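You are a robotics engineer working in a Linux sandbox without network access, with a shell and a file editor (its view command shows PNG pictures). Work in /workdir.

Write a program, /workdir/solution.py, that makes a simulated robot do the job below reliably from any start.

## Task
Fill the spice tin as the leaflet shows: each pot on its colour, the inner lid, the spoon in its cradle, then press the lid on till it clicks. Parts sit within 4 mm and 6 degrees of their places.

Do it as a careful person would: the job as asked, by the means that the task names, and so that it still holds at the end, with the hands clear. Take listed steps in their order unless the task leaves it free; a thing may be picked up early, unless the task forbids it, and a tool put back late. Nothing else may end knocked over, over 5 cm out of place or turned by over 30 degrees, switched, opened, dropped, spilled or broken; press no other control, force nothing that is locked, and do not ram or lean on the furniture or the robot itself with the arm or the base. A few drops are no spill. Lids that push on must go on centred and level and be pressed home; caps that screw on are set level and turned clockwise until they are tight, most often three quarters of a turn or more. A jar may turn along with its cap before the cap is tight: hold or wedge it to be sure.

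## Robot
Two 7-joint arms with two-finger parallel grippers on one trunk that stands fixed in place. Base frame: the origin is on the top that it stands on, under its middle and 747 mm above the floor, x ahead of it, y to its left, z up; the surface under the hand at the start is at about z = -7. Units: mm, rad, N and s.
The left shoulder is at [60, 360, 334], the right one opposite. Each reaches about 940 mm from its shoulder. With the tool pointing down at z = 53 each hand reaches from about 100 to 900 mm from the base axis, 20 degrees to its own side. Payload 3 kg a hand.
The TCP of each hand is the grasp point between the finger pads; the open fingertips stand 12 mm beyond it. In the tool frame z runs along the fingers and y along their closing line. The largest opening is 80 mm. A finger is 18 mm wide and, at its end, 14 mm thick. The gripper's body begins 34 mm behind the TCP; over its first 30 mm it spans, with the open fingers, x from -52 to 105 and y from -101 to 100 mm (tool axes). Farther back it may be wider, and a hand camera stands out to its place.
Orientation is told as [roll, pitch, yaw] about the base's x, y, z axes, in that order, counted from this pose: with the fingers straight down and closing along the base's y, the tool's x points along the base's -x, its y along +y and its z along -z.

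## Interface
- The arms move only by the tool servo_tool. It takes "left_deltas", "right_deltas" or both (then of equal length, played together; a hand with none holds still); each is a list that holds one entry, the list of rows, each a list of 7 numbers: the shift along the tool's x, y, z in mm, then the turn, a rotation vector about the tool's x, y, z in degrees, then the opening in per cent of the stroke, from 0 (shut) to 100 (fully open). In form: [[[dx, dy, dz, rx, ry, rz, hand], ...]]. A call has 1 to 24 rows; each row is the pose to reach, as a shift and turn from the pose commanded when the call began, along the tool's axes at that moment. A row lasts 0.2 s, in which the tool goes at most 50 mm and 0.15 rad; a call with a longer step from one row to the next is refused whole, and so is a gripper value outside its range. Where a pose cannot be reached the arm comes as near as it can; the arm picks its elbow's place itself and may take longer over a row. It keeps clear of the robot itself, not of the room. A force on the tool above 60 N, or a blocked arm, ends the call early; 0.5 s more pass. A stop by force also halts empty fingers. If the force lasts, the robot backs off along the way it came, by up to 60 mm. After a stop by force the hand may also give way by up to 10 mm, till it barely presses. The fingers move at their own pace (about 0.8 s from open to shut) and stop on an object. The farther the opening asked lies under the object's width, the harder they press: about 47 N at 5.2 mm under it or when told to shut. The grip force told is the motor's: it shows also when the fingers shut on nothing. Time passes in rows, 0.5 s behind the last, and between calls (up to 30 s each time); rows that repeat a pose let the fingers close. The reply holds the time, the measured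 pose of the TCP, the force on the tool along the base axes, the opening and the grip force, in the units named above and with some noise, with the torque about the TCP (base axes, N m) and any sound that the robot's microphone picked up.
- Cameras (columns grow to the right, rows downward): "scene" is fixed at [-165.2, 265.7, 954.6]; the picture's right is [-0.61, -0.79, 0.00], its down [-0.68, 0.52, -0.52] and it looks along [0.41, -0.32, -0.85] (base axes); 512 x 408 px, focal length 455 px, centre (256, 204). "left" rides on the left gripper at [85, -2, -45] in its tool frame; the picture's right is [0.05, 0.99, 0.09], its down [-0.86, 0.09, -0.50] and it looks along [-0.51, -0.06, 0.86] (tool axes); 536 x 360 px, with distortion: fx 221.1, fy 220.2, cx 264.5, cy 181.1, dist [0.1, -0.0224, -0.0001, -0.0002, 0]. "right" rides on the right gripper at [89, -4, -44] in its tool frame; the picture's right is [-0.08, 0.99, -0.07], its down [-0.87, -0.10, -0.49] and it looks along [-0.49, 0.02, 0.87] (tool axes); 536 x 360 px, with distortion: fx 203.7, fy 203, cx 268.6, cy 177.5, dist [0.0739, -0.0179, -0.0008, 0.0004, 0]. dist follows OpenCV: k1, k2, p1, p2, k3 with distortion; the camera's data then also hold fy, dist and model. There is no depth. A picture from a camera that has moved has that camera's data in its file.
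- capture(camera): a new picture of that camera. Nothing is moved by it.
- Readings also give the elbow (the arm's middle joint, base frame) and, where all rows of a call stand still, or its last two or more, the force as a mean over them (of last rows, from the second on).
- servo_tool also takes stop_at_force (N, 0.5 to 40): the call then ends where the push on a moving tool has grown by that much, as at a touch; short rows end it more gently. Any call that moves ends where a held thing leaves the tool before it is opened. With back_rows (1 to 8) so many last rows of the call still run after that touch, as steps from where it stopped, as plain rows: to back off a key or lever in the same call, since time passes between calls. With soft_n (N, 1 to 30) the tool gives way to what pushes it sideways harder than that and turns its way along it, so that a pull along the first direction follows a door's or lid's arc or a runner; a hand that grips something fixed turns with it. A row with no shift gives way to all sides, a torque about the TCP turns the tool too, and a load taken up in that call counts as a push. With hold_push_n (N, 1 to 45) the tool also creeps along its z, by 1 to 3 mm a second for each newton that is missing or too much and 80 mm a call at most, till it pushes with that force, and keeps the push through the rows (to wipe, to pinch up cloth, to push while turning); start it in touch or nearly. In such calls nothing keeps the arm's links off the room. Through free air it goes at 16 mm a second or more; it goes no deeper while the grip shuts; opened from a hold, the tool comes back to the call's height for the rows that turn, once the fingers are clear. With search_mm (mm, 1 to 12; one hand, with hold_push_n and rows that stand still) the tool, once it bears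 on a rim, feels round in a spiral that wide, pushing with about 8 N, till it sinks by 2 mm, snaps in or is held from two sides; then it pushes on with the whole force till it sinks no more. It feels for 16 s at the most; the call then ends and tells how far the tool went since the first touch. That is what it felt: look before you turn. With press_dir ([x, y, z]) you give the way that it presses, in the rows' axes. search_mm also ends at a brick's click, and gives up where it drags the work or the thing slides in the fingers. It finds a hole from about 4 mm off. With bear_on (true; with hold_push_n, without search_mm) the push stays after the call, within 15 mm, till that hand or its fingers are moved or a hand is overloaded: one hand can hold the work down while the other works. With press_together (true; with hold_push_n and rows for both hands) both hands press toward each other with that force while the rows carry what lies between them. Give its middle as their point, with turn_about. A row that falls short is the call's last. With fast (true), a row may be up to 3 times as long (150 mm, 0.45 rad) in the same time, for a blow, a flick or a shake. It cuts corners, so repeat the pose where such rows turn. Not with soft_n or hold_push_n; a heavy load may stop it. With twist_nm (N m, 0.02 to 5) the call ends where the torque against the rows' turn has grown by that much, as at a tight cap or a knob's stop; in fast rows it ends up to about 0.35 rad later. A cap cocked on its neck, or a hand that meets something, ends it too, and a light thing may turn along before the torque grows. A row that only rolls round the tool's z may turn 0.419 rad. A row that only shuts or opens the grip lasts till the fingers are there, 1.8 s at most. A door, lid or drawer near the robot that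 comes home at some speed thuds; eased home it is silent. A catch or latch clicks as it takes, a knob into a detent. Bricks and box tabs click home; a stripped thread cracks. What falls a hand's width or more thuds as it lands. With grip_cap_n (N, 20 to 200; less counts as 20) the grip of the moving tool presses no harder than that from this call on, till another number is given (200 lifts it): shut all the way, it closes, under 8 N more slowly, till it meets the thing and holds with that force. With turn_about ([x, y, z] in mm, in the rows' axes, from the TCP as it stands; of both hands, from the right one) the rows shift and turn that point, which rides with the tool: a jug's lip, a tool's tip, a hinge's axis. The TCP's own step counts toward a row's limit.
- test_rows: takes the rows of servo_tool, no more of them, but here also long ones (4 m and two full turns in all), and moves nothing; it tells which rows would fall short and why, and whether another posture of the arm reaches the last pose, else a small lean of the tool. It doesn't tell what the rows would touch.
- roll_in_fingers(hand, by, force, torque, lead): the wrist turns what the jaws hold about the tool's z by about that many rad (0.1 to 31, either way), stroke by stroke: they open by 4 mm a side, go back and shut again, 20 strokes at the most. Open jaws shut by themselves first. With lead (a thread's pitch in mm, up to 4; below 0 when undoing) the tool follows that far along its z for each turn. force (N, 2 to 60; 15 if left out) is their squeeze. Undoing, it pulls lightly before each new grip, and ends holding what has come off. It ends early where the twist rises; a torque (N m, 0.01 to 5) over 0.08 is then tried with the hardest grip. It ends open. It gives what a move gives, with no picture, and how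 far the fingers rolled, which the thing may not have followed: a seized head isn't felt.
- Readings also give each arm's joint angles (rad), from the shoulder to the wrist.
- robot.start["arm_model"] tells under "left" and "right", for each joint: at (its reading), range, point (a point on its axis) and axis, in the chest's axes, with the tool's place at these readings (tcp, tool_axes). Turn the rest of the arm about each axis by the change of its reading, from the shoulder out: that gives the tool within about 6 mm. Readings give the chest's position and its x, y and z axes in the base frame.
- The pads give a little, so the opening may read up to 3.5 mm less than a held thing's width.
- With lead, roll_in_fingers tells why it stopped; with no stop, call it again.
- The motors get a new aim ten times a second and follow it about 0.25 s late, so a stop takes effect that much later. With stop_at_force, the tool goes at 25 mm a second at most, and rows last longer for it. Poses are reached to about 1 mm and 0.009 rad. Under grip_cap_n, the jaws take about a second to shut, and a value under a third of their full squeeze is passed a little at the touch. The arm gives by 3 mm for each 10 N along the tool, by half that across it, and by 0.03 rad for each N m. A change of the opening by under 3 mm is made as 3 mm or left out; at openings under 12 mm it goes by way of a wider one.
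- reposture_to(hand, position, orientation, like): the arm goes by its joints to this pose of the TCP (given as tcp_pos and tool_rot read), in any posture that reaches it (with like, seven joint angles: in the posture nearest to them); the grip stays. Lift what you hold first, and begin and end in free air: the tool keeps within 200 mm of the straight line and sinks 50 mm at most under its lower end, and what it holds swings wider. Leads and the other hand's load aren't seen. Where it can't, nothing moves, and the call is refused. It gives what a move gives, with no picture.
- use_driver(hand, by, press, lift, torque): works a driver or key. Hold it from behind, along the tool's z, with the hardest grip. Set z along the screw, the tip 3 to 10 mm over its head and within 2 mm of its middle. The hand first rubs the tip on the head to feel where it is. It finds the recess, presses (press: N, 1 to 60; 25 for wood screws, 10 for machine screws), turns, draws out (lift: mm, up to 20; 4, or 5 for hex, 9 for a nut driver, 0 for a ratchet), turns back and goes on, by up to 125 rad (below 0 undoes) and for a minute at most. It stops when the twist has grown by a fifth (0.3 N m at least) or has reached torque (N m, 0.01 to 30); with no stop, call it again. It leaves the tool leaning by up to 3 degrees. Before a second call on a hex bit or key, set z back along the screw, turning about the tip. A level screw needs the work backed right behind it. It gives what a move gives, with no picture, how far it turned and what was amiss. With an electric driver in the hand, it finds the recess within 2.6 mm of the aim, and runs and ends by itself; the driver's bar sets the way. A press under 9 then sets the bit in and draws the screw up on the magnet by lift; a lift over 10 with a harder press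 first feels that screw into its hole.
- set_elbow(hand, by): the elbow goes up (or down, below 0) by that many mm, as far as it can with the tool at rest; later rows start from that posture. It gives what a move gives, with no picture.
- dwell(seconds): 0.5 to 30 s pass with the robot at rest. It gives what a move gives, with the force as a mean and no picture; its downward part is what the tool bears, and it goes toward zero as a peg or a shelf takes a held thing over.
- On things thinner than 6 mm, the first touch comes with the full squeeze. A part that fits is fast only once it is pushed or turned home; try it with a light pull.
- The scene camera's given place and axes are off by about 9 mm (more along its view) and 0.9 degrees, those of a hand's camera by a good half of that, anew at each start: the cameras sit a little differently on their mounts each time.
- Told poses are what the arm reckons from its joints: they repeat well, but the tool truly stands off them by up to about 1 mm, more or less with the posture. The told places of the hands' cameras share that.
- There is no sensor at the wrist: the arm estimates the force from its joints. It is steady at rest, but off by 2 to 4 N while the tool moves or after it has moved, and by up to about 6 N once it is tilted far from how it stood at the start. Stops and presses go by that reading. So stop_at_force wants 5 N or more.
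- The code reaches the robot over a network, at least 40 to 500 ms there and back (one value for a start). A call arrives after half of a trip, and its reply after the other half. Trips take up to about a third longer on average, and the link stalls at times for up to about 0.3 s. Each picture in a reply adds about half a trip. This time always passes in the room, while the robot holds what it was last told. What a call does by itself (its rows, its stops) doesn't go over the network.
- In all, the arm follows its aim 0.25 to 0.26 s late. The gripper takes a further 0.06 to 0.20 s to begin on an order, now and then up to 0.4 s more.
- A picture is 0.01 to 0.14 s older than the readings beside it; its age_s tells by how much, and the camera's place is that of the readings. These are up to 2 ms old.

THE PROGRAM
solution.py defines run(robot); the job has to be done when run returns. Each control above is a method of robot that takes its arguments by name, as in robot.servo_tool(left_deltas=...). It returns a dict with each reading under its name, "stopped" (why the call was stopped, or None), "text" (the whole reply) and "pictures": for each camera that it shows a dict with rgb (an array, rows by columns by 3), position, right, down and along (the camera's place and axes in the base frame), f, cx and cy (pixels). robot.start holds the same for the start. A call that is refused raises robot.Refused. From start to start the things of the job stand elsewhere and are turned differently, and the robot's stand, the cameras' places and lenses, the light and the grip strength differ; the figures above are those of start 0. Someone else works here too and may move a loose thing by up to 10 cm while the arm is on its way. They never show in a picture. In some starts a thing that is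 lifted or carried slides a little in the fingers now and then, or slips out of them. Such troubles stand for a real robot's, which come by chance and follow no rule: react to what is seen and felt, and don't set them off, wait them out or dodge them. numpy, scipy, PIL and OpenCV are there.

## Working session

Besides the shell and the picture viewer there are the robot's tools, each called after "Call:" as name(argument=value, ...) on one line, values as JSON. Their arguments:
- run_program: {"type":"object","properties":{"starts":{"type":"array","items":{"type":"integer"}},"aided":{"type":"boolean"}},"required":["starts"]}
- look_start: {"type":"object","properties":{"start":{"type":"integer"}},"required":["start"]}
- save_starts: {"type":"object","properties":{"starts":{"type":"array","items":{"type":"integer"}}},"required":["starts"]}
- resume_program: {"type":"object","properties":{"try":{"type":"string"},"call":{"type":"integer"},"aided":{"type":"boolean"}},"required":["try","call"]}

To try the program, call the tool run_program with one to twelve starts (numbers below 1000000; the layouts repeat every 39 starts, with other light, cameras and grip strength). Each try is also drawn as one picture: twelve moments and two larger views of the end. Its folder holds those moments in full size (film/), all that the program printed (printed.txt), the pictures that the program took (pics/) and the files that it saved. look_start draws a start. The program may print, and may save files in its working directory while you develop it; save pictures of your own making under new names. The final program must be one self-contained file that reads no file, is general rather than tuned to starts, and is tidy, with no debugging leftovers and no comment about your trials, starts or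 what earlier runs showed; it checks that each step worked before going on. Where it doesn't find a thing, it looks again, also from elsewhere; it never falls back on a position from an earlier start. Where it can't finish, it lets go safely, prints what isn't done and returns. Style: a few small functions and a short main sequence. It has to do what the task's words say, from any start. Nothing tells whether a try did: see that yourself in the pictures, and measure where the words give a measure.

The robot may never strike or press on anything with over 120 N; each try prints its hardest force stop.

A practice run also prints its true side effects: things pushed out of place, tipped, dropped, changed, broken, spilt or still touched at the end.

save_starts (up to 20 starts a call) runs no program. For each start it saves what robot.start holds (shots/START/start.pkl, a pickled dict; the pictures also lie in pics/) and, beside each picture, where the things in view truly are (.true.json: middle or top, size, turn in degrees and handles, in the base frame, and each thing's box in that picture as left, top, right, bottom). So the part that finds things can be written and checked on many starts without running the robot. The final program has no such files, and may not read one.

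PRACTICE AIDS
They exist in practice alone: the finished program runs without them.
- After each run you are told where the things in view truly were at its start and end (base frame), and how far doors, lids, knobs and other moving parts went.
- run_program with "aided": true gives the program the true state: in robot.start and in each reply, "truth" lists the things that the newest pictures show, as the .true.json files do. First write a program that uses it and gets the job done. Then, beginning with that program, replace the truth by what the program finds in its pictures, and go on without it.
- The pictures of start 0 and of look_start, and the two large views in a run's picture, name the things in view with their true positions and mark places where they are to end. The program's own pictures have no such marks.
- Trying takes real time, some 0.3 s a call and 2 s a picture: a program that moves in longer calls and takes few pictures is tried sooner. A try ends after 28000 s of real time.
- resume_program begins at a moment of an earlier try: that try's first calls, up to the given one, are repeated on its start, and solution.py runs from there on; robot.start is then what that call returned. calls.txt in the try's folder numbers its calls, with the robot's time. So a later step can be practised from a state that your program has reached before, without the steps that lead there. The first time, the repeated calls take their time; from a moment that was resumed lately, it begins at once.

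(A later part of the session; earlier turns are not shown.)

View /workdir/tmp/sheet_047.png

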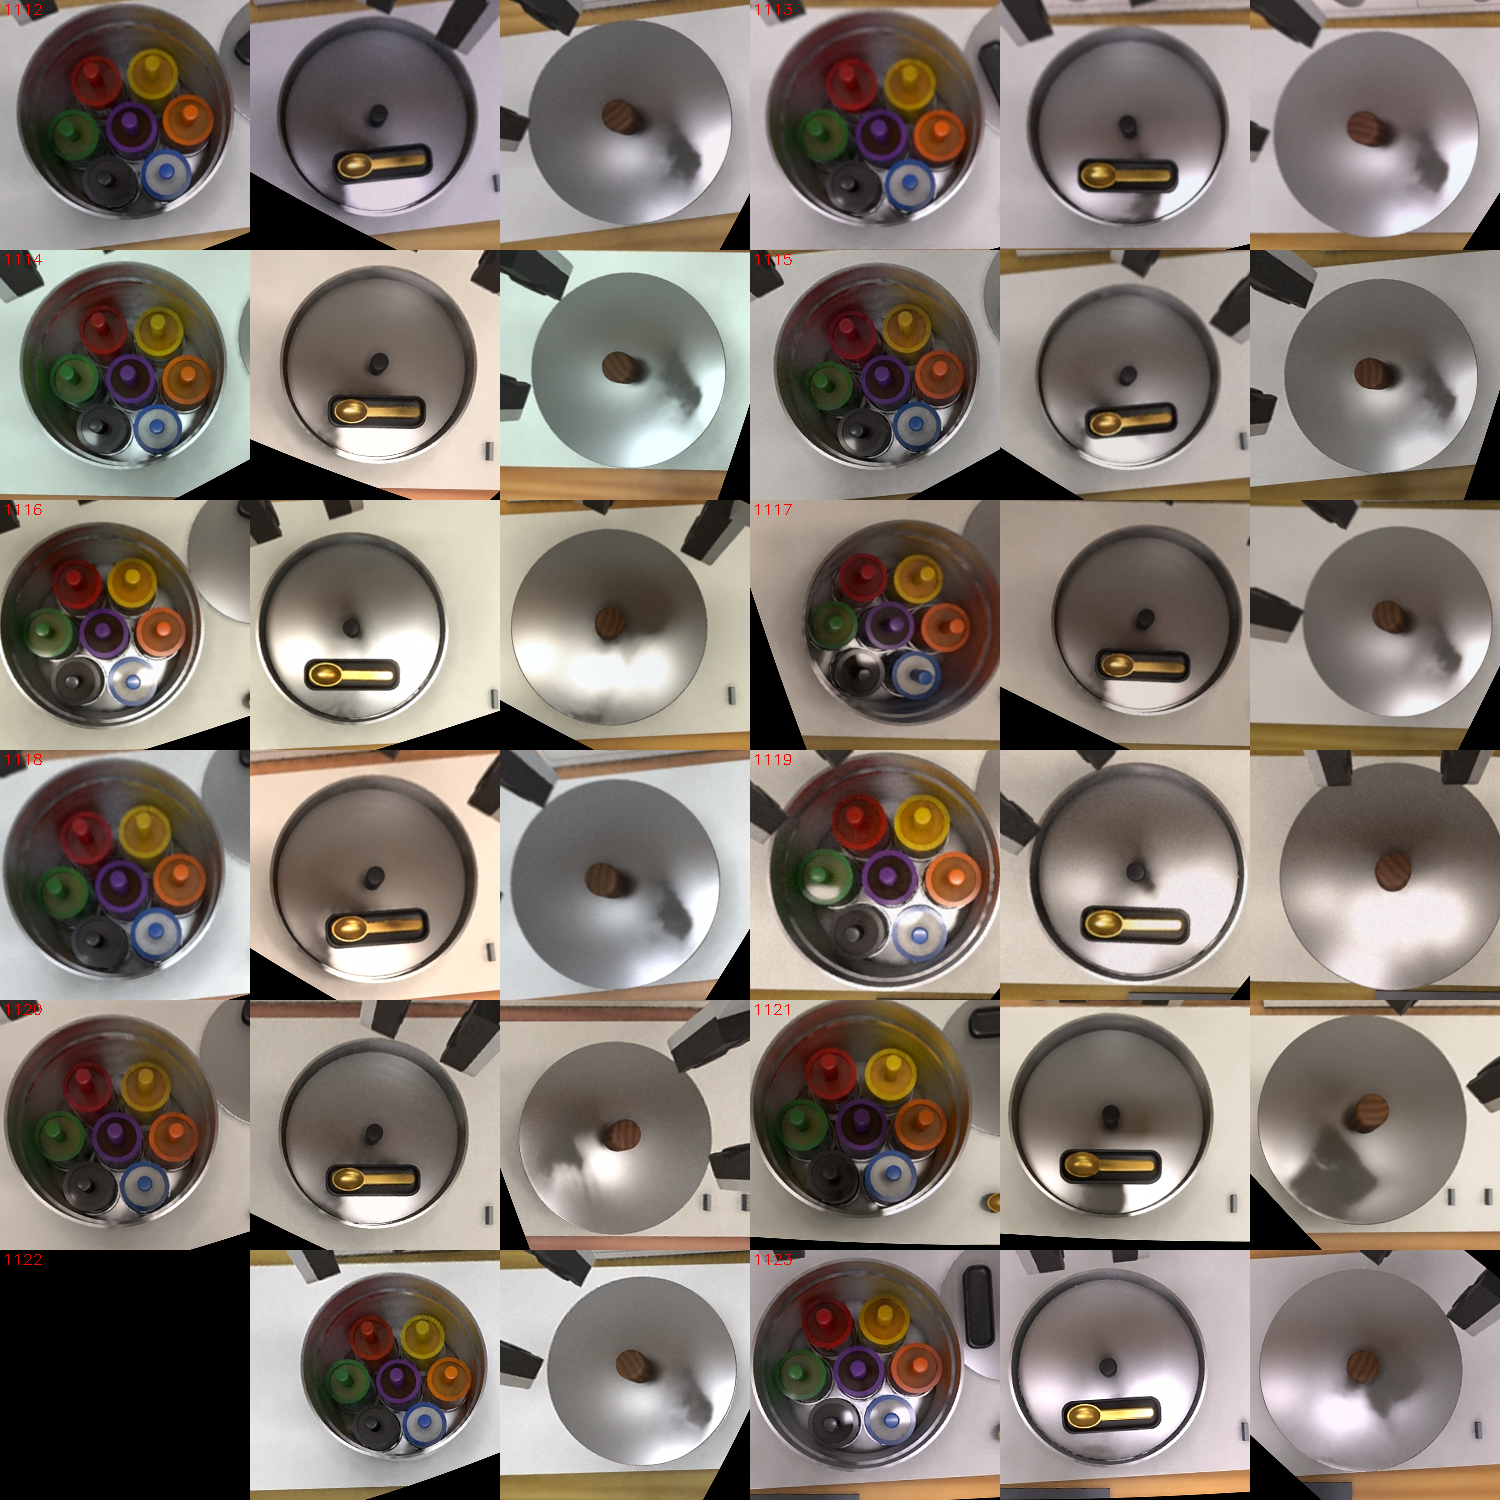

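Call:
run_program(starts=[1124,1125,1126,1127,1128,1129,1130,1131], aided=false)

```text
start 1124: the program ran to its end; ended at 508 s after 394 calls; force stops 0; side effects: none; picture: runs/048_start1124/film.png
truly, at the start (base frame, mm): yellow spice pot middle [421.0, 335.0, 18.0], turned -30.0 degrees; red spice pot middle [312.0, 179.0, 29.0], turned 17.0 degrees; green spice pot middle [439.0, 233.0, 29.0], turned -106.0 degrees; black spice pot middle [299.0, 288.0, 24.0], turned 103.0 degrees; blue spice pot middle [213.0, 72.0, 29.0], turned 42.0 degrees; orange spice pot middle [208.0, 223.0, 29.0], turned -148.0 degrees; purple spice pot middle [451.0, -66.0, 29.0], turned -46.0 degrees; flat inner lid middle [407.0, -247.0, 13.0], turned 163.0 degrees; brass spice spoon middle [221.0, -273.0, 15.0], turned -87.0 degrees; spice tin lid middle [308.0, -457.0, 25.0], turned 31.0 degrees; leaflet middle [617.0, -162.0, 125.0], turned -88.0 degrees; white prep board middle [325.0, -146.0, 2.0], turned -87.0 degrees; steel spice tin middle [293.0, -73.0, 39.0], turned -87.0 degrees
truly, at the end (base frame, mm): yellow spice pot middle [346.0, -101.0, 33.0], turned -52.0 degrees; red spice pot middle [342.0, -41.0, 33.0], turned -58.0 degrees; purple spice pot middle [292.0, -74.0, 33.0], turned -66.0 degrees; flat inner lid middle [293.0, -73.0, 70.0], turned -87.0 degrees; brass spice spoon middle [246.0, -75.0, 70.0], turned -87.0 degrees; spice tin lid middle [292.0, -73.0, 85.0], turned 69.0 degrees; steel spice tin middle [292.0, -73.0, 39.0], turned -87.0 degrees; white prep board middle [325.0, -146.0, 2.0], turned -87.0 degrees; wooden tasting tray middle [493.0, 804.0, 3.0], turned -82.0 degrees; leaflet middle [617.0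, -162.0, 125.0], turned -88.0 degrees
Mishap with the yellow pot: the fingers missed the yellow pot.
Done: the tin is filled and its lid has clicked home.

start 1125: the program ran to its end; ended at 561 s after 395 calls; force stops 0; side effects: none; picture: runs/048_start1125/film.png
truly, at the start (base frame, mm): yellow spice pot middle [437.0, 162.0, 33.0], turned 150.0 degrees; red spice pot middle [165.0, 145.0, 27.0], turned 65.0 degrees; green spice pot middle [357.0, 243.0, 33.0], turned 71.0 degrees; black spice pot middle [213.0, 286.0, 33.0], turned -75.0 degrees; blue spice pot middle [465.0, 76.0, 33.0], turned -154.0 degrees; orange spice pot middle [421.0, 274.0, 33.0], turned -171.0 degrees; purple spice pot middle [368.0, 141.0, 33.0], turned 143.0 degrees; flat inner lid middle [444.0, -255.0, 16.0], turned 64.0 degrees; brass spice spoon middle [243.0, -251.0, 18.0], turned -119.0 degrees; spice tin lid middle [304.0, -523.0, 29.0], turned -73.0 degrees; leaflet middle [644.0, -122.0, 128.0], turned -90.0 degrees; steel spice tin middle [330.0, -49.0, 44.0], turned -90.0 degrees
truly, at the end (base frame, mm): blue spice pot middle [274.0, -81.0, 37.0], turned -160.0 degrees; purple spice pot middle [329.0, -49.0, 37.0], turned 144.0 degrees; flat inner lid middle [330.0, -49.0, 76.0], turned -90.0 degrees; brass spice spoon middle [283.0, -49.0, 77.0], turned -90.0 degrees; spice tin lid middle [329.0, -49.0, 93.0], turned -28.0 degrees; steel spice tin middle [329.0, -49.0, 44.0], turned -89.0 degrees; white prep board middle [360.0, -124.0, 4.0], turned -90.0 degrees; wooden tasting tray middle [563.0, 861.0, 5.0], turned -99.0 degrees; leaflet middle [644.0, -122.0, 128.0], turned -90.0 degrees
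Mishap with the purple pot: the left arm stopped: stopped in row 3 (left hand): the held thing left the tool; the commanded pose is now the measured one.
Done: the tin is filled and its lid has clicked home.

start 1126: the program ran to its end; ended at 572 s after 386 calls; force stops 0; side effects: none; picture: runs/048_start1126/film.png
truly, at the start (base frame, mm): yellow spice pot middle [361.0, 738.0, 20.0], turned -2.0 degrees; red spice pot middle [395.0, 508.0, 32.0], turned -58.0 degrees; green spice pot middle [429.0, 587.0, 32.0], turned -162.0 degrees; black spice pot middle [237.0, 670.0, 32.0], turned 25.0 degrees; blue spice pot middle [543.0, 712.0, 20.0], turned -119.0 degrees; orange spice pot middle [342.0, 633.0, 32.0], turned 173.0 degrees; purple spice pot middle [244.0, 548.0, 32.0], turned -96.0 degrees; flat inner lid middle [439.0, 123.0, 15.0], turned -130.0 degrees; brass spice spoon middle [260.0, 143.0, 16.0], turned -92.0 degrees; spice tin lid middle [249.0, -120.0, 24.0], turned -37.0 degrees; leaflet middle [668.0, 259.0, 126.0], turned -92.0 degrees; white prep board middle [376.0, 264.0, 3.0], turned -92.0 degrees; steel spice tin middle [350.0, 342.0, 43.0], turned -92.0 degrees
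truly, at the end (base frame, mm): spice tin lid middle [349.0, 342.0, 92.0], turned -4.0 degrees; steel spice tin middle [349.0, 342.0, 43.0], turned -92.0 degrees; white prep board middle [376.0, 264.0, 3.0], turned -92.0 degrees; green t-shirt middle [417.0, -403.0, -4.0], its own corners (two of the hem, then the upper outer ends) [[259.0, -602.0, -5.0], [560.0, -613.0, -4.0], [651.0, -310.0, -4.0], [190.0, -294.0, -4.0]], the middle of its top edge [423.0, -223.0, -5.0], 100% lying open; leaflet middle [668.0, 259.0, 126.0], turned -92.0 degrees
Mishap with the yellow pot: the way to the yellow pot has changed.
Done: the tin is filled and its lid has clicked home.

start 1127: the program ran to its end; ended at 666 s after 429 calls; force stops 0; side effects: none; picture: runs/048_start1127/film.png
truly, at the start (base frame, mm): yellow spice pot middle [429.0, 369.0, 34.0], turned -5.0 degrees; red spice pot middle [132.0, 506.0, 28.0], turned 70.0 degrees; green spice pot middle [329.0, 748.0, 23.0], turned 133.0 degrees; black spice pot middle [293.0, 612.0, 34.0], turned -57.0 degrees; blue spice pot middle [175.0, 651.0, 34.0], turned 174.0 degrees; orange spice pot middle [358.0, 543.0, 34.0], turned -36.0 degrees; purple spice pot middle [439.0, 630.0, 34.0], turned -146.0 degrees; flat inner lid middle [398.0, 135.0, 18.0], turned -168.0 degrees; spice tin lid middle [211.0, -100.0, 27.0], turned 109.0 degrees; leaflet middle [609.0, 294.0, 130.0], turned -87.0 degrees; steel spice tin middle [295.0, 349.0, 44.0], turned -89.0 degrees; white prep board middle [325.0, 274.0, 7.0], turned -89.0 degrees
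truly, at the end (base frame, mm): spice tin lid middle [295.0, 349.0, 90.0], turned 131.0 degrees; steel spice tin middle [295.0, 349.0, 44.0], turned -89.0 degrees; white prep board middle [325.0, 274.0, 7.0], turned -89.0 degrees; green t-shirt middle [403.0, -390.0, 0.0], its own corners (two of the hem, then the upper outer ends) [[256.0, -597.0, -1.0], [557.0, -591.0, 0.0], [631.0, -284.0, 1.0], [171.0, -293.0, 1.0]], the middle of its top edge [399.0, -209.0, -1.0], 100% lying open; leaflet middle [609.0, 294.0, 130.0], turned -87.0 degrees
Mishap with the black pot: the black pot has moved.
Done: the tin is filled and its lid has clicked home.

start 1128: the program ran to its end; ended at 497 s after 376 calls; force stops 0; side effects: none; picture: runs/048_start1128/film.png
truly, at the start (base frame, mm): yellow spice pot middle [192.0, 262.0, 28.0], turned 105.0 degrees; red spice pot middle [284.0, 87.0, 28.0], turned 35.0 degrees; green spice pot middle [392.0, 187.0, 28.0], turned -13.0 degrees; black spice pot middle [335.0, 325.0, 16.0], turned 95.0 degrees; blue spice pot middle [444.0, -12.0, 28.0], turned -86.0 degrees; orange spice pot middle [432.0, 272.0, 28.0], turned 81.0 degrees; purple spice pot middle [197.0, 143.0, 28.0], turned 51.0 degrees; flat inner lid middle [425.0, -244.0, 12.0], turned 115.0 degrees; brass spice spoon middle [238.0, -264.0, 14.0], turned 97.0 degrees; spice tin lid middle [270.0, -500.0, 23.0], turned -176.0 degrees; leaflet middle [634.0, -180.0, 124.0], turned -87.0 degrees; white prep board middle [343.0, -139.0, 1.0], turned -88.0 degrees; steel spice tin middle [312.0, -66.0, 38.0], turned -88.0 degrees
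truly, at the end (base frame, mm): flat inner lid middle [313.0, -67.0, 68.0], turned -88.0 degrees; brass spice spoon middle [268.0, -67.0, 69.0], turned -88.0 degrees; spice tin lid middle [311.0, -67.0, 84.0], turned -104.0 degrees; steel spice tin middle [311.0, -67.0, 38.0], turned -88.0 degrees; white prep board middle [343.0, -139.0, 1.0], turned -88.0 degrees; white spoon middle [491.0, 849.0, 1.0], turned -88.0 degrees; wooden tasting tray middle [503.0, 856.0, 1.0], turned -103.0 degrees; leaflet middle [634.0, -180.0, 124.0], turned -87.0 degrees; blue ramekin middle [596.0, 884.0, 16.0], turned -88.0 degrees
Done: the tin is filled and its lid has clicked home.

start 1129: the program ran to its end; ended at 695 s after 499 calls; force stops 1, the hardest at 60 N; side effects: none; picture: runs/048_start1129/film.png
truly, at the start (base frame, mm): yellow spice pot middle [347.0, 346.0, 20.0], turned 7.0 degrees; red spice pot middle [324.0, 87.0, 31.0], turned -62.0 degrees; green spice pot middle [467.0, -43.0, 31.0], turned -180.0 degrees; black spice pot middle [191.0, 129.0, 31.0], turned -139.0 degrees; blue spice pot middle [221.0, 207.0, 31.0], turned -12.0 degrees; orange spice pot middle [424.0, 249.0, 31.0], turned 15.0 degrees; purple spice pot middle [357.0, 195.0, 31.0], turned -12.0 degrees; flat inner lid middle [438.0, -265.0, 13.0], turned -115.0 degrees; brass spice spoon middle [231.0, -272.0, 12.0], turned -66.0 degrees; spice tin lid middle [266.0, -545.0, 23.0], turned 152.0 degrees; leaflet middle [633.0, -206.0, 126.0], turned -83.0 degrees; white prep board middle [346.0, -138.0, 2.0], turned -84.0 degrees; steel spice tin middle [310.0, -66.0, 42.0], turned -84.0 degrees
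truly, at the end (base frame, mm): flat inner lid middle [339.0, -91.0, 75.0], turned -80.0 degrees; brass spice spoon middle [290.0, -98.0, 75.0], turned -79.0 degrees; spice tin lid middle [340.0, -90.0, 92.0], turned 171.0 degrees; steel spice tin middle [340.0, -90.0, 42.0], turned -80.0 degrees; white prep board middle [381.0, -159.0, 2.0], turned -80.0 degrees; wooden tasting tray middle [437.0, 843.0, 2.0], turned -83.0 degrees; leaflet middle [647.0, -201.0, 126.0], turned -80.0 degrees
Mishap with the spoon: the fingers missed the spoon.
Mishap with the spoon: the fingers missed the spoon.
Mishap with the lid: the lid has moved.
Done: the tin is filled and its lid has clicked home.

start 1130: the program ran to its end; ended at 567 s after 401 calls; force stops 0; side effects: none; picture: runs/048_start1130/film.png
truly, at the start (base frame, mm): yellow spice pot middle [235.0, 81.0, 33.0], turned -44.0 degrees; red spice pot middle [354.0, 262.0, 33.0], turned -144.0 degrees; green spice pot middle [468.0, 233.0, 33.0], turned -174.0 degrees; black spice pot middle [459.0, 40.0, 33.0], turned -108.0 degrees; blue spice pot middle [449.0, -73.0, 33.0], turned 25.0 degrees; orange spice pot middle [351.0, 161.0, 33.0], turned 50.0 degrees; purple spice pot middle [249.0, 239.0, 33.0], turned 107.0 degrees; flat inner lid middle [347.0, -322.0, 15.0], turned 179.0 degrees; brass spice spoon middle [198.0, -281.0, 17.0], turned 85.0 degrees; spice tin lid middle [229.0, -555.0, 28.0], turned -4.0 degrees; leaflet middle [606.0, -191.0, 126.0], turned -95.0 degrees; white prep board middle [323.0, -164.0, 3.0], turned -95.0 degrees; steel spice tin middle [301.0, -82.0, 43.0], turned -95.0 degrees
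truly, at the end (base frame, mm): flat inner lid middle [301.0, -81.0, 76.0], turned -96.0 degrees; brass spice spoon middle [252.0, -75.0, 77.0], turned -97.0 degrees; spice tin lid middle [301.0, -82.0, 93.0], turned 61.0 degrees; steel spice tin middle [301.0, -82.0, 43.0], turned -95.0 degrees; white prep board middle [323.0, -164.0, 3.0], turned -95.0 degrees; wooden tasting tray middle [621.0, 754.0, 3.0], turned -91.0 degrees; white spoon middle [611.0, 744.0, 3.0], turned -76.0 degrees; leaflet middle [606.0, -191.0, 126.0], turned -95.0 degrees; blue ramekin middle [716.0, 819.0, 19.0], turned -95.0 degrees
Mishap with the yellow pot: the way to the yellow pot has changed.
Done: the tin is filled and its lid has clicked home.

start 1131: the program ran to its end; ended at 571 s after 374 calls; force stops 0; side effects: none; picture: runs/048_start1131/film.png
truly, at the start (base frame, mm): yellow spice pot middle [266.0, 57.0, 33.0], turned -82.0 degrees; red spice pot middle [343.0, 222.0, 33.0], turned 108.0 degrees; green spice pot middle [206.0, 200.0, 33.0], turned -145.0 degrees; black spice pot middle [373.0, 127.0, 33.0], turned 120.0 degrees; blue spice pot middle [491.0, 21.0, 33.0], turned -176.0 degrees; orange spice pot middle [469.0, 185.0, 33.0], turned 12.0 degrees; purple spice pot middle [372.0, 312.0, 22.0], turned 144.0 degrees; flat inner lid middle [421.0, -303.0, 14.0], turned 163.0 degrees; brass spice spoon middle [260.0, -284.0, 16.0], turned -88.0 degrees; spice tin lid middle [268.0, -535.0, 25.0], turned 90.0 degrees; leaflet middle [654.0, -156.0, 126.0], turned -88.0 degrees; white prep board middle [362.0, -157.0, 2.0], turned -88.0 degrees; steel spice tin middle [331.0, -82.0, 44.0], turned -88.0 degrees
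truly, at the end (base frame, mm): flat inner lid middle [333.0, -84.0, 79.0], turned -89.0 degrees; brass spice spoon middle [281.0, -85.0, 80.0], turned -89.0 degrees; spice tin lid middle [331.0, -83.0, 97.0], turned 156.0 degrees; steel spice tin middle [331.0, -83.0, 44.0], turned -88.0 degrees; white prep board middle [362.0, -157.0, 2.0], turned -88.0 degrees; white spoon middle [510.0, 835.0, 4.0], turned -76.0 degrees; wooden tasting tray middle [520.0, 845.0, 4.0], turned -91.0 degrees; leaflet middle [654.0, -156.0, 126.0], turned -88.0 degrees; blue ramekin middle [623.0, 872.0, 21.0], turned -88.0 degrees
Done: the tin is filled and its lid has clicked home.
```

Call:
run_program(starts=[1132,1133,1134,1135,1136,1137,1138], aided=false)

```text
start 1132: the program ran to its end; ended at 539 s after 386 calls; force stops 0; side effects: none; picture: runs/049_start1132/film.png
truly, at the start (base frame, mm): yellow spice pot middle [274.0, 180.0, 28.0], turned -112.0 degrees; red spice pot middle [468.0, 126.0, 28.0], turned -164.0 degrees; green spice pot middle [172.0, 235.0, 28.0], turned -84.0 degrees; black spice pot middle [296.0, 309.0, 17.0], turned -14.0 degrees; blue spice pot middle [410.0, 326.0, 17.0], turned -75.0 degrees; orange spice pot middle [256.0, 114.0, 28.0], turned -155.0 degrees; purple spice pot middle [465.0, 21.0, 28.0], turned 56.0 degrees; flat inner lid middle [396.0, -262.0, 12.0], turned -13.0 degrees; brass spice spoon middle [216.0, -268.0, 13.0], turned -90.0 degrees; spice tin lid middle [276.0, -489.0, 24.0], turned -178.0 degrees; leaflet middle [612.0, -151.0, 124.0], turned -89.0 degrees; white prep board middle [328.0, -144.0, 0.0], turned -90.0 degrees; steel spice tin middle [298.0, -68.0, 39.0],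 turned -90.0 degrees
truly, at the end (base frame, mm): yellow spice pot middle [352.0, -100.0, 32.0], turned -110.0 degrees; red spice pot middle [351.0, -38.0, 32.0], turned 68.0 degrees; orange spice pot middle [299.0, -131.0, 32.0], turned -160.0 degrees; purple spice pot middle [298.0, -68.0, 32.0], turned 54.0 degrees; flat inner lid middle [297.0, -68.0, 70.0], turned -90.0 degrees; brass spice spoon middle [251.0, -68.0, 71.0], turned -92.0 degrees; spice tin lid middle [298.0, -68.0, 86.0], turned -119.0 degrees; steel spice tin middle [298.0, -68.0, 39.0], turned -90.0 degrees; white prep board middle [328.0, -144.0, 0.0], turned -90.0 degrees; white spoon middle [533.0, 841.0, 1.0], turned -78.0 degrees; wooden tasting tray middle [543.0, 850.0, 1.0], turned -93.0 degrees; leaflet middle [612.0, -151.0, 124.0], turned -89.0 degrees
Mishap with the purple pot: the way to the purple pot has changed.
Done: the tin is filled and its lid has clicked home.

start 1133: the program ran to its end; ended at 538 s after 370 calls; force stops 0; side effects: none; picture: runs/049_start1133/film.png
truly, at the start (base frame, mm): yellow spice pot middle [409.0, 351.0, 22.0], turned 87.0 degrees; green spice pot middle [436.0, 72.0, 34.0], turned -70.0 degrees; black spice pot middle [283.0, 299.0, 28.0], turned -162.0 degrees; blue spice pot middle [402.0, 143.0, 34.0], turned 80.0 degrees; purple spice pot middle [298.0, 160.0, 34.0], turned -11.0 degrees; flat inner lid middle [412.0, -259.0, 17.0], turned 141.0 degrees; brass spice spoon middle [225.0, -260.0, 19.0], turned -87.0 degrees; spice tin lid middle [287.0, -456.0, 30.0], turned -126.0 degrees; leaflet middle [613.0, -121.0, 129.0], turned -88.0 degrees; white prep board middle [325.0, -134.0, 5.0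], turned -87.0 degrees; steel spice tin middle [293.0, -61.0, 45.0], turned -87.0 degrees
truly, at the end (base frame, mm): red spice pot middle [346.0, -29.0, 38.0], turned -139.0 degrees; green spice pot middle [290.0, 1.0, 38.0], turned -20.0 degrees; blue spice pot middle [239.0, -95.0, 38.0], turned 76.0 degrees; purple spice pot middle [293.0, -63.0, 38.0], turned -13.0 degrees; flat inner lid middle [293.0, -62.0, 77.0], turned -88.0 degrees; brass spice spoon middle [245.0, -63.0, 78.0], turned -88.0 degrees; spice tin lid middle [293.0, -62.0, 94.0], turned -88.0 degrees; steel spice tin middle [293.0, -62.0, 45.0], turned -88.0 degrees; white prep board middle [325.0, -134.0, 5.0], turned -87.0 degrees; leaflet middle [613.0, -121.0, 129.0], turned -88.0 degrees; white spoon middle [456.0, 866.0, 6.0], turned -81.0 degrees; wooden tasting tray middle [466.0, 875.0, 6.0], turned -96.0 degrees; blue ramekin middle [563.0, 893.0, 21.0], turned -87.0 degrees
Done: the tin is filled and its lid has clicked home.

start 1134: the program ran to its end; ended at 483 s after 358 calls; force stops 0; side effects: none; picture: runs/049_start1134/film.png
truly, at the start (base frame, mm): yellow spice pot middle [402.0, 720.0, 32.0], turned -82.0 degrees; red spice pot middle [455.0, 568.0, 32.0], turned -105.0 degrees; green spice pot middle [474.0, 467.0, 32.0], turned 22.0 degrees; black spice pot middle [346.0, 606.0, 32.0], turned -68.0 degrees; blue spice pot middle [467.0, 673.0, 32.0], turned 105.0 degrees; orange spice pot middle [146.0, 639.0, 27.0], turned 149.0 degrees; purple spice pot middle [189.0, 554.0, 32.0], turned -19.0 degrees; flat inner lid middle [432.0, 186.0, 14.0], turned 64.0 degrees; brass spice spoon middle [250.0, 178.0, 15.0], turned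 -86.0 degrees; spice tin lid middle [247.0, -93.0, 24.0], turned -43.0 degrees; steel spice tin middle [316.0, 383.0, 43.0], turned -86.0 degrees; leaflet middle [632.0, 327.0, 126.0], turned -86.0 degrees; white prep board middle [348.0, 308.0, 2.0], turned -86.0 degrees
truly, at the end (base frame, mm): spice tin lid middle [315.0, 384.0, 95.0], turned 4.0 degrees; steel spice tin middle [315.0, 384.0, 43.0], turned -86.0 degrees; white prep board middle [349.0, 309.0, 2.0], turned -86.0 degrees; green t-shirt middle [457.0, -351.0, -4.0], its own corners (two of the hem, then the upper outer ends) [[320.0, -565.0, -5.0], [620.0, -546.0, -4.0], [680.0, -235.0, -4.0], [220.0, -265.0, -4.0]], the middle of its top edge [445.0, -171.0, -5.0], 100% lying open; leaflet middle [632.0, 327.0, 126.0], turned -86.0 degrees
Done: the tin is filled and its lid has clicked home.

start 1135: the program ran to its end; ended at 571 s after 427 calls; force stops 0; side effects: none; picture: runs/049_start1135/film.png
truly, at the start (base frame, mm): yellow spice pot middle [346.0, 306.0, 20.0], turned 33.0 degrees; red spice pot middle [209.0, 146.0, 31.0], turned -100.0 degrees; green spice pot middle [450.0, 294.0, 20.0], turned -6.0 degrees; black spice pot middle [294.0, 197.0, 31.0], turned 114.0 degrees; blue spice pot middle [527.0, 176.0, 31.0], turned 56.0 degrees; orange spice pot middle [343.0, 131.0, 31.0], turned 105.0 degrees; purple spice pot middle [401.0, 202.0, 31.0], turned -11.0 degrees; flat inner lid middle [399.0, -309.0, 12.0], turned -47.0 degrees; brass spice spoon middle [210.0, -290.0, 13.0], turned -95.0 degrees; spice tin lid middle [189.0, -564.0, 23.0], turned -178.0 degrees; leaflet middle [619.0, -202.0, 124.0], turned -95.0 degrees; steel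 spice tin middle [312.0, -98.0, 42.0], turned -95.0 degrees; white prep board middle [335.0, -176.0, 0.0], turned -95.0 degrees
truly, at the end (base frame, mm): flat inner lid middle [312.0, -98.0, 77.0], turned -96.0 degrees; brass spice spoon middle [259.0, -92.0, 78.0], turned -95.0 degrees; spice tin lid middle [312.0, -98.0, 95.0], turned -96.0 degrees; steel spice tin middle [312.0, -98.0, 42.0], turned -95.0 degrees; white prep board middle [335.0, -176.0, 0.0], turned -95.0 degrees; leaflet middle [619.0, -202.0, 124.0], turned -95.0 degrees; wooden tasting tray middle [646.0, 818.0, 0.0], turned -97.0 degrees
Mishap with the purple pot: the way to the purple pot has changed.
Done: the tin is filled and its lid has clicked home.

start 1136: the program ran to its end; ended at 536 s after 358 calls; force stops 0; side effects: none; picture: runs/049_start1136/film.png
truly, at the start (base frame, mm): yellow spice pot middle [421.0, 461.0, 37.0], turned 69.0 degrees; red spice pot middle [481.0, 344.0, 37.0], turned 127.0 degrees; green spice pot middle [499.0, 248.0, 37.0], turned -51.0 degrees; black spice pot middle [285.0, 486.0, 37.0], turned 103.0 degrees; blue spice pot middle [501.0, 553.0, 25.0], turned -71.0 degrees; orange spice pot middle [294.0, 371.0, 37.0], turned 58.0 degrees; purple spice pot middle [389.0, 550.0, 25.0], turned 85.0 degrees; flat inner lid middle [422.0, -40.0, 20.0], turned 17.0 degrees; brass spice spoon middle [245.0, -29.0, 22.0], turned -95.0 degrees; spice tin lid middle [260.0, -221.0, 33.0], turned -100.0 degrees; leaflet middle [649.0, 57.0, 132.0], turned -95.0 degrees; white prep board middle [366.0, 83.0, 9.0], turned -95.0 degrees; steel spice tin middle [345.0, 161.0, 47.0], turned -95.0 degrees
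truly, at the end (base frame, mm): spice tin lid middle [344.0, 162.0, 94.0], turned -105.0 degrees; steel spice tin middle [344.0, 162.0, 47.0], turned -96.0 degrees; white prep board middle [366.0, 83.0, 9.0], turned -95.0 degrees; green t-shirt middle [369.0, -585.0, 2.0], its own corners (two of the hem, then the upper outer ends) [[199.0, -775.0, 2.0], [499.0, -803.0, 2.0], [607.0, -506.0, 3.0], [149.0, -463.0, 3.0]], the middle of its top edge [385.0, -406.0, 2.0], 100% lying open; leaflet middle [649.0, 57.0, 132.0], turned -95.0 degrees
Done: the tin is filled and its lid has clicked home.

start 1137: the program ran to its end; ended at 498 s after 381 calls; force stops 0; side effects: none; picture: runs/049_start1137/film.png
truly, at the start (base frame, mm): yellow spice pot middle [497.0, 271.0, 26.0], turned 14.0 degrees; red spice pot middle [367.0, 200.0, 26.0], turned -47.0 degrees; green spice pot middle [500.0, 177.0, 26.0], turned -16.0 degrees; black spice pot middle [349.0, 318.0, 21.0], turned 145.0 degrees; blue spice pot middle [520.0, 89.0, 26.0], turned -31.0 degrees; orange spice pot middle [197.0, 174.0, 21.0], turned 133.0 degrees; purple spice pot middle [281.0, 179.0, 26.0], turned -163.0 degrees; flat inner lid middle [438.0, -216.0, 10.0], turned -63.0 degrees; brass spice spoon middle [261.0, -233.0, 12.0], turned -92.0 degrees; spice tin lid middle [289.0, -526.0, 20.0], turned -1.0 degrees; leaflet middle [662.0, -107.0, 123.0], turned -92.0 degrees; white prep board middle [375.0, -115.0, -1.0], turned -92.0 degrees; steel spice tin middle [348.0, -40.0, 36.0], turned -92.0 degrees
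truly, at the end (base frame, mm): flat inner lid middle [347.0, -38.0, 67.0], turned -92.0 degrees; brass spice spoon middle [302.0, -36.0, 67.0], turned -91.0 degrees; spice tin lid middle [348.0, -39.0, 82.0], turned 56.0 degrees; steel spice tin middle [348.0, -39.0, 36.0], turned -92.0 degrees; white prep board middle [375.0, -115.0, -1.0], turned -92.0 degrees; wooden tasting tray middle [601.0, 839.0, 1.0], turned -90.0 degrees; white spoon middle [591.0, 828.0, 1.0], turned -75.0 degrees; leaflet middle [662.0, -107.0, 123.0], turned -92.0 degrees; blue ramekin middle [689.0, 881.0, 17.0], turned -90.0 degrees
Done: the tin is filled and its lid has clicked home.

start 1138: the program ran to its end; ended at 569 s after 399 calls; force stops 0; side effects: none; picture: runs/049_start1138/film.png
truly, at the start (base frame, mm): yellow spice pot middle [207.0, 209.0, 34.0], turned 124.0 degrees; red spice pot middle [361.0, 97.0, 34.0], turned 25.0 degrees; green spice pot middle [312.0, 288.0, 22.0], turned 147.0 degrees; black spice pot middle [474.0, 60.0, 34.0], turned 138.0 degrees; blue spice pot middle [439.0, -83.0, 34.0], turned -58.0 degrees; orange spice pot middle [215.0, 101.0, 34.0], turned 14.0 degrees; flat inner lid middle [353.0, -307.0, 16.0], turned 127.0 degrees; brass spice spoon middle [194.0, -290.0, 17.0], turned -94.0 degrees; spice tin lid middle [223.0, -594.0, 27.0], turned 134.0 degrees; leaflet middle [593.0, -197.0, 127.0], turned -94.0 degrees
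truly, at the end (base frame, mm): flat inner lid middle [286.0, -103.0, 78.0], turned -94.0 degrees; brass spice spoon middle [235.0, -99.0, 79.0], turned -94.0 degrees; spice tin lid middle [286.0, -102.0, 96.0], turned -154.0 degrees; steel spice tin middle [286.0, -102.0, 45.0], turned -94.0 degrees; white prep board middle [309.0, -177.0, 4.0], turned -94.0 degrees; white spoon middle [567.0, 808.0, 4.0], turned -75.0 degrees; wooden tasting tray middle [576.0, 818.0, 4.0], turned -90.0 degrees; leaflet middle [593.0, -197.0, 127.0], turned -94.0 degrees; blue ramekin middle [671.0, 813.0, 19.0], turned -94.0 degrees
Done: the tin is filled and its lid has clicked home.
```

```bash
cd /workdir && ls runs | tail -20 && python3 tmp/sheet.py 048 && python3 tmp/sheet.py 049 && cat runs/048_start1129/printed.txt && wc -l runs/048_start1129/calls.txt && cmp solution.py tmp/solution_045.py && echo same
```

```text
047_start1119
047_start1120
047_start1121
047_start1122
047_start1123
048_start1124
048_start1125
048_start1126
048_start1127
048_start1128
048_start1129
048_start1130
048_start1131
049_start1132
049_start1133
049_start1134
049_start1135
049_start1136
049_start1137
049_start1138
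runs/048_start1124 88 [316, 384, 425]
runs/048_start1125 87 [319, 389, 428]
runs/048_start1126 86 [310, 379, 418]
runs/048_start1127 93 [324, 425, 464]
runs/048_start1128 80 [285, 358, 405]
runs/048_start1129 113 [467, 534]
runs/048_start1130 87 [313, 387, 433]
runs/048_start1131 80 [288, 361, 408]
runs/049_start1132 87 [310, 379, 417]
runs/049_start1133 80 [295, 363, 402]
runs/049_start1134 78 [275, 348, 387]
runs/049_start1135 92 [311, 459]
runs/049_start1136 79 [282, 350, 389]
runs/049_start1137 81 [285, 363, 410]
runs/049_start1138 85 [285, 387, 431]
Mishap with the spoon: the fingers missed the spoon.
Mishap with the spoon: the fingers missed the spoon.
Mishap with the lid: the lid has moved.
Done: the tin is filled and its lid has clicked home.
499 runs/048_start1129/calls.txt
same
```

```bash
cd /workdir && cat src/g_job.py
```

```text
# ---------------------------------------------------------------- the job

Step = namedtuple("Step", "cost part arm stop")
NO_STEP = Step(np.inf, None, None, None)
AWKWARD, VERY_AWKWARD = 32, 75
NUDGES = (0, 0), (0, 0), (2.3, 0), (-1.2, 2), (-1.2, -2), (1.2, 2), (-2.3, 0), (1.2, -2)  # for a part that catches


def cheapest(*steps):
    return min(steps, key=lambda step: step.cost)


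def easiest(bench, part, stop=None):
    """The cheapest step that brings the part to its goal. An arm with little room is spared."""
    return cheapest(*(
        Step(bench.best_move(arm, part, stop).cost + 4 * (arm is not bench.arm) + 9 * (bench.room(arm) < 480),
             part, arm, stop) for arm in bench.arms))


def free_places(bench, part):
    """Poses beside the tin in which the part could be stood."""
    spots = [bench.layout @ shift(x, y) for x, y in lattice(range(-240, 321, 80), (-60, 20, 100))]
    return [spot @ turn(z=yaw) for spot in spots for yaw in around(1 if part.shape.is_round else 4)
            if all(norm((other.middle - spot[:3, 3])[:2]) > other.radius + part.radius + 15 for other in bench.known())]


def landings(part):
    """How a part may be left on a free place, and a cost for each way.

    A toppled pot is left aslant, so that it falls onto its foot, or else lying handy for a new grip.
    """
    if not part.is_toppled:
        return [(np.eye(4), 0)]
    slants = [(turn(z=way) @ turn(x=0.65), 0) for way in around(6)] + [(turn(x=np.pi / 2), 40)]
    return [(part.resting(slant @ shift(z=-part.height / 3), 1).pose, cost) for slant, cost in slants]


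def stopover(bench, part, best):
    """The cheapest step that stands the part down where it can be taken anew, unless the given step is cheaper."""
    for place in free_places(bench, part):
        onward = easiest(bench, part.at(place)).cost + 5
        for landing, extra in landings(part):
            if onward + extra + 12 < best.cost:
                step = easiest(bench, part, place @ landing)
                best = cheapest(best, step._replace(cost=step.cost + onward + extra))
    return best


def next_step(bench, part):
    """Bring the part to its seat, or to a stopover, or else first move a neighbour out of the way."""
    step = NO_STEP if bench.is_covered() or part.is_toppled else easiest(bench, part)
    if step.cost > AWKWARD:
        step = stopover(bench, part, step)
    for other in bench.known(part, bench.tin, *bench.seated) if step.cost > VERY_AWKWARD else []:
        if other.distance(part.middle) < 80 and (aside := stopover(bench, other, NO_STEP)).cost < VERY_AWKWARD:
            return aside
    if step.cost == np.inf:
        raise Trouble(f"the {part.name} is out of reach")
    return step


def grasp(bench, part, stop):
    """Come down to the part, looking twice on the way, and shut the fingers on it. Returns the move."""
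    arm = bench.arm
    bench.travel(bench.above(bench.plan(part, stop).take))
    if not track(bench, part):
        raise Trouble(f"the {part.name} has moved")
    from_above, move = arm.look(), bench.plan(part, stop)
    hold = inv(part.pose) @ move.take
    arm.dead_ends.append(move.take)  # until it has worked
    bench.travel(bench.above(move.take))
    touched = arm.follow([move.take @ shift(z=-32)], stop_at_force=12)
    if touched or not (track(bench, part, from_above) and is_there(bench, part)):
        raise Trouble(f"the way to the {part.name} has changed")
    take = part.pose @ hold
    arm.follow([take @ shift(z=-back) for back in (24, 7, 4.5, 2.5, 1, 0)], pace=4, stop_at_force=9)
    is_on_board = arm.pose[2, 3] < bench.layout[2, 3] + 15
    if norm((take - arm.pose)[:3, 3]) < 5 or is_on_board:
        arm.grip(0)
    if not 0.6 * move.width < arm.opening < move.width + 5:
        raise Trouble(f"the fingers missed the {part.name}")
    arm.dead_ends.pop()
    return move._replace(take=take)


def pick_up(bench, part, stop):
    """Take the part and lift it. Returns the tool pose that would leave it at its goal."""
    arm, move = bench.arm, grasp(bench, part, stop)
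    short = shift(*(inv(arm.pose) @ move.take)[:3, 3] * (1, 0, 1))
    part.pose = arm.pose @ short @ inv(move.leave) @ bench.goal(part, stop)
    arm.load, bench.taken_at = part, arm.pose
    arm.follow([shift(z=12) @ arm.pose], pace=8)
    arm.rise(bench.clearance, pace=20)
    return move.leave


def lower(bench, part, goal):
    """Look at the part in the hand and lower it onto the goal till it bears. True if it got there."""
    arm, as_taken = bench.arm, part.pose
    track(bench, part)
    slack = (4.3 if part.shape is LID else 5) + max(0, (part.pose - as_taken)[2, 3])
    if part.shape.is_round:
        goal = goal @ turn(z=heading(inv(goal) @ part.pose))
    leave = goal @ inv(part.pose) @ arm.pose
    off_wall = shift(*(bench.tin.pose - goal)[:2, 3] * 0.035) @ leave
    way_in = [shift(z=-6) @ bench.above(off_wall), shift(z=22) @ off_wall, shift(z=17) @ leave]
    bears = arm.follow(way_in, stop_at_force=10)
    for top, bottom in ((16, 8), (7, -4)):
        bears = bears or arm.follow([shift(z=top) @ leave, shift(z=bottom) @ leave], pace=2, stop_at_force=7)
    for feeling in ({}, {"search_mm": 5}):  # a pot on its well's rim is pushed, then circled till it sinks
        if part.shape is POT and bench.is_over_tin(goal) and slack <= (arm.pose - leave)[2, 3] < slack + 10:
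            arm.bear_down(**feeling)
    return (arm.pose - leave)[2, 3] < slack


def press_home(arm):
    """Press the held lid down, harder each time, till it clicks."""
    for preload in (0, 3, 5):
        if not arm.clicked:
            arm.follow([shift(z=-preload) @ arm.pose], pace=2)
        if not arm.clicked:
            arm.follow([shift(z=-28) @ arm.pose], pace=1.2, stop_at_force=37)


def set_down(bench, part, leave, stop):
    """Carry the held part to its goal and set it down there. Only a small part leaves the goal in sight."""
    arm, hold = bench.arm, inv(bench.goal(part, stop)) @ leave
    in_sight = [] if stop is not None or part.is_wide else dict.fromkeys([bench.tin, bench.base(part)])
    bench.travel(bench.above(leave))
    for nudge in NUDGES:
        for base in in_sight:
            if not track(bench, base):
                find(bench, base)
                bench.travel(bench.above(bench.goal(part) @ hold))
        if lower(bench, part, shift(*nudge) @ bench.goal(part, stop)):
            break
        arm.rise(bench.clearance, pace=15)
    else:
        raise Trouble(f"the {part.name} doesn't go in")
    if part.shape is LID and stop is None:
        press_home(arm)
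    if part.shape is SPOON:  # the fingertips bear on the cradle's rim
        arm.follow([shift(z=1.5) @ arm.pose])
    part.pose[2, 3] = bench.goal(part, stop)[2, 3]


def let_go(bench):
    """Open the fingers a little and rise. Returns a picture taken on the way."""
    arm = bench.arm
    arm.load = None
    if arm.width == 0:
        arm.grip(max(arm.opening, 11) + 9)
    arm.follow([arm.pose @ shift(z=-8), arm.pose @ shift(z=-25)])
    close_by = arm.look()
    arm.rise(bench.clearance, pace=25)
    return close_by


def back_off(bench):
    """After a mishap: set down what the hand still holds, if possible where it was taken, and rise."""
    arm = bench.arm
    if arm.load:
        arm.grip(0)
    if arm.load and arm.opening > 4 and not is_closed(bench):
        with suppress(Trouble):
            arm.rise(bench.clearance, pace=15)
            bench.travel(bench.above(bench.taken_at))
        with suppress(Trouble):
            arm.follow([shift(z=(bench.taken_at - arm.pose)[2, 3]) @ arm.pose], stop_at_force=9)
    let_go(bench)


def is_closed(bench):
    """Whether the lid is on the tin and its click was heard."""
    return bench.is_covered() and any(arm.clicked for arm in bench.arms)


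def is_seated(bench, part):
    if part.shape is LID:
        return is_closed(bench)
    distance, angle = part.offset(bench.goal(part))
    return distance < (2.5 if part.shape is SPOON else 3.3) and angle < (7 if part.shape is POT else 5)


def move_part(bench, step):
    """Carry out a step, then see where the part and the tin are."""
    _, part, arm, stop = step
    bench.use(arm)
    if stop is None and part.is_wide:
        bench.look_at(bench.tin.middle)
        find(bench, bench.tin)
        bench.use(arm)
    set_down(bench, part, pick_up(bench, part, stop), stop)
    close_by = let_go(bench)
    is_sure = part.pose[2, 2] > 0.95 and track(bench, part, close_by)
    if not is_sure or (stop is None and not is_seated(bench, part)):
        find(bench, part, anew=True)
    if stop is None and not bench.is_covered() and not track(bench, bench.tin, close_by):
        find(bench, bench.tin)


def put_in(bench, part, unsure):
    """Get one part onto its seat, starting afresh after each mishap."""
    reason = "it doesn't sit right"
    for _ in range(10):
        try:
            if unsure:
                back_off(bench)
                find(bench, part, anew=True)
                if not bench.is_covered():
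                    find(bench, bench.tin)
            if not is_seated(bench, part):
                move_part(bench, next_step(bench, part))
            if is_seated(bench, part):
                return bench.seated.append(part)
            unsure = False
        except Trouble as trouble:
            print(f"Mishap with the {part.name}: {trouble}.")
            unsure, reason = True, trouble
    raise Trouble(f"the {part.name} is not in place ({reason})")


def put_in_layer(bench, layer):
    """Put the parts in one by one, then see from several sides that all are in place."""
    for part in layer:
        put_in(bench, part, unsure=part.pose is None)
    views = [bench.look_at(bench.tin.middle, bench.arm.sign * slant, 230, 0.1) for slant in (-1.2, -0.3, 0.6)]
    for part in layer:
        bench.seated.remove(part)
        put_in(bench, part, unsure=not (track(bench, part, *views[:-1]) and is_seated(bench, part)))


def run(robot):
    bench = Bench(robot)
    try:
        find_everything(bench)
        *pots, inner_lid, spoon, lid = bench.parts
        for layer in (pots, [inner_lid, spoon], [lid]):
            put_in_layer(bench, layer)
        print("Done: the tin is filled and its lid has clicked home.")
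    except (Trouble, robot.Refused) as trouble:
        left = ", ".join(part.name for part in bench.parts if part not in bench.seated)
        print(f"Stopped: {trouble}. Not put in: {left or 'all parts'}.")
        with suppress(Trouble, robot.Refused):
            back_off(bench)
    with suppress(Trouble, robot.Refused):
        bench.arm.rise(HIGH)
```

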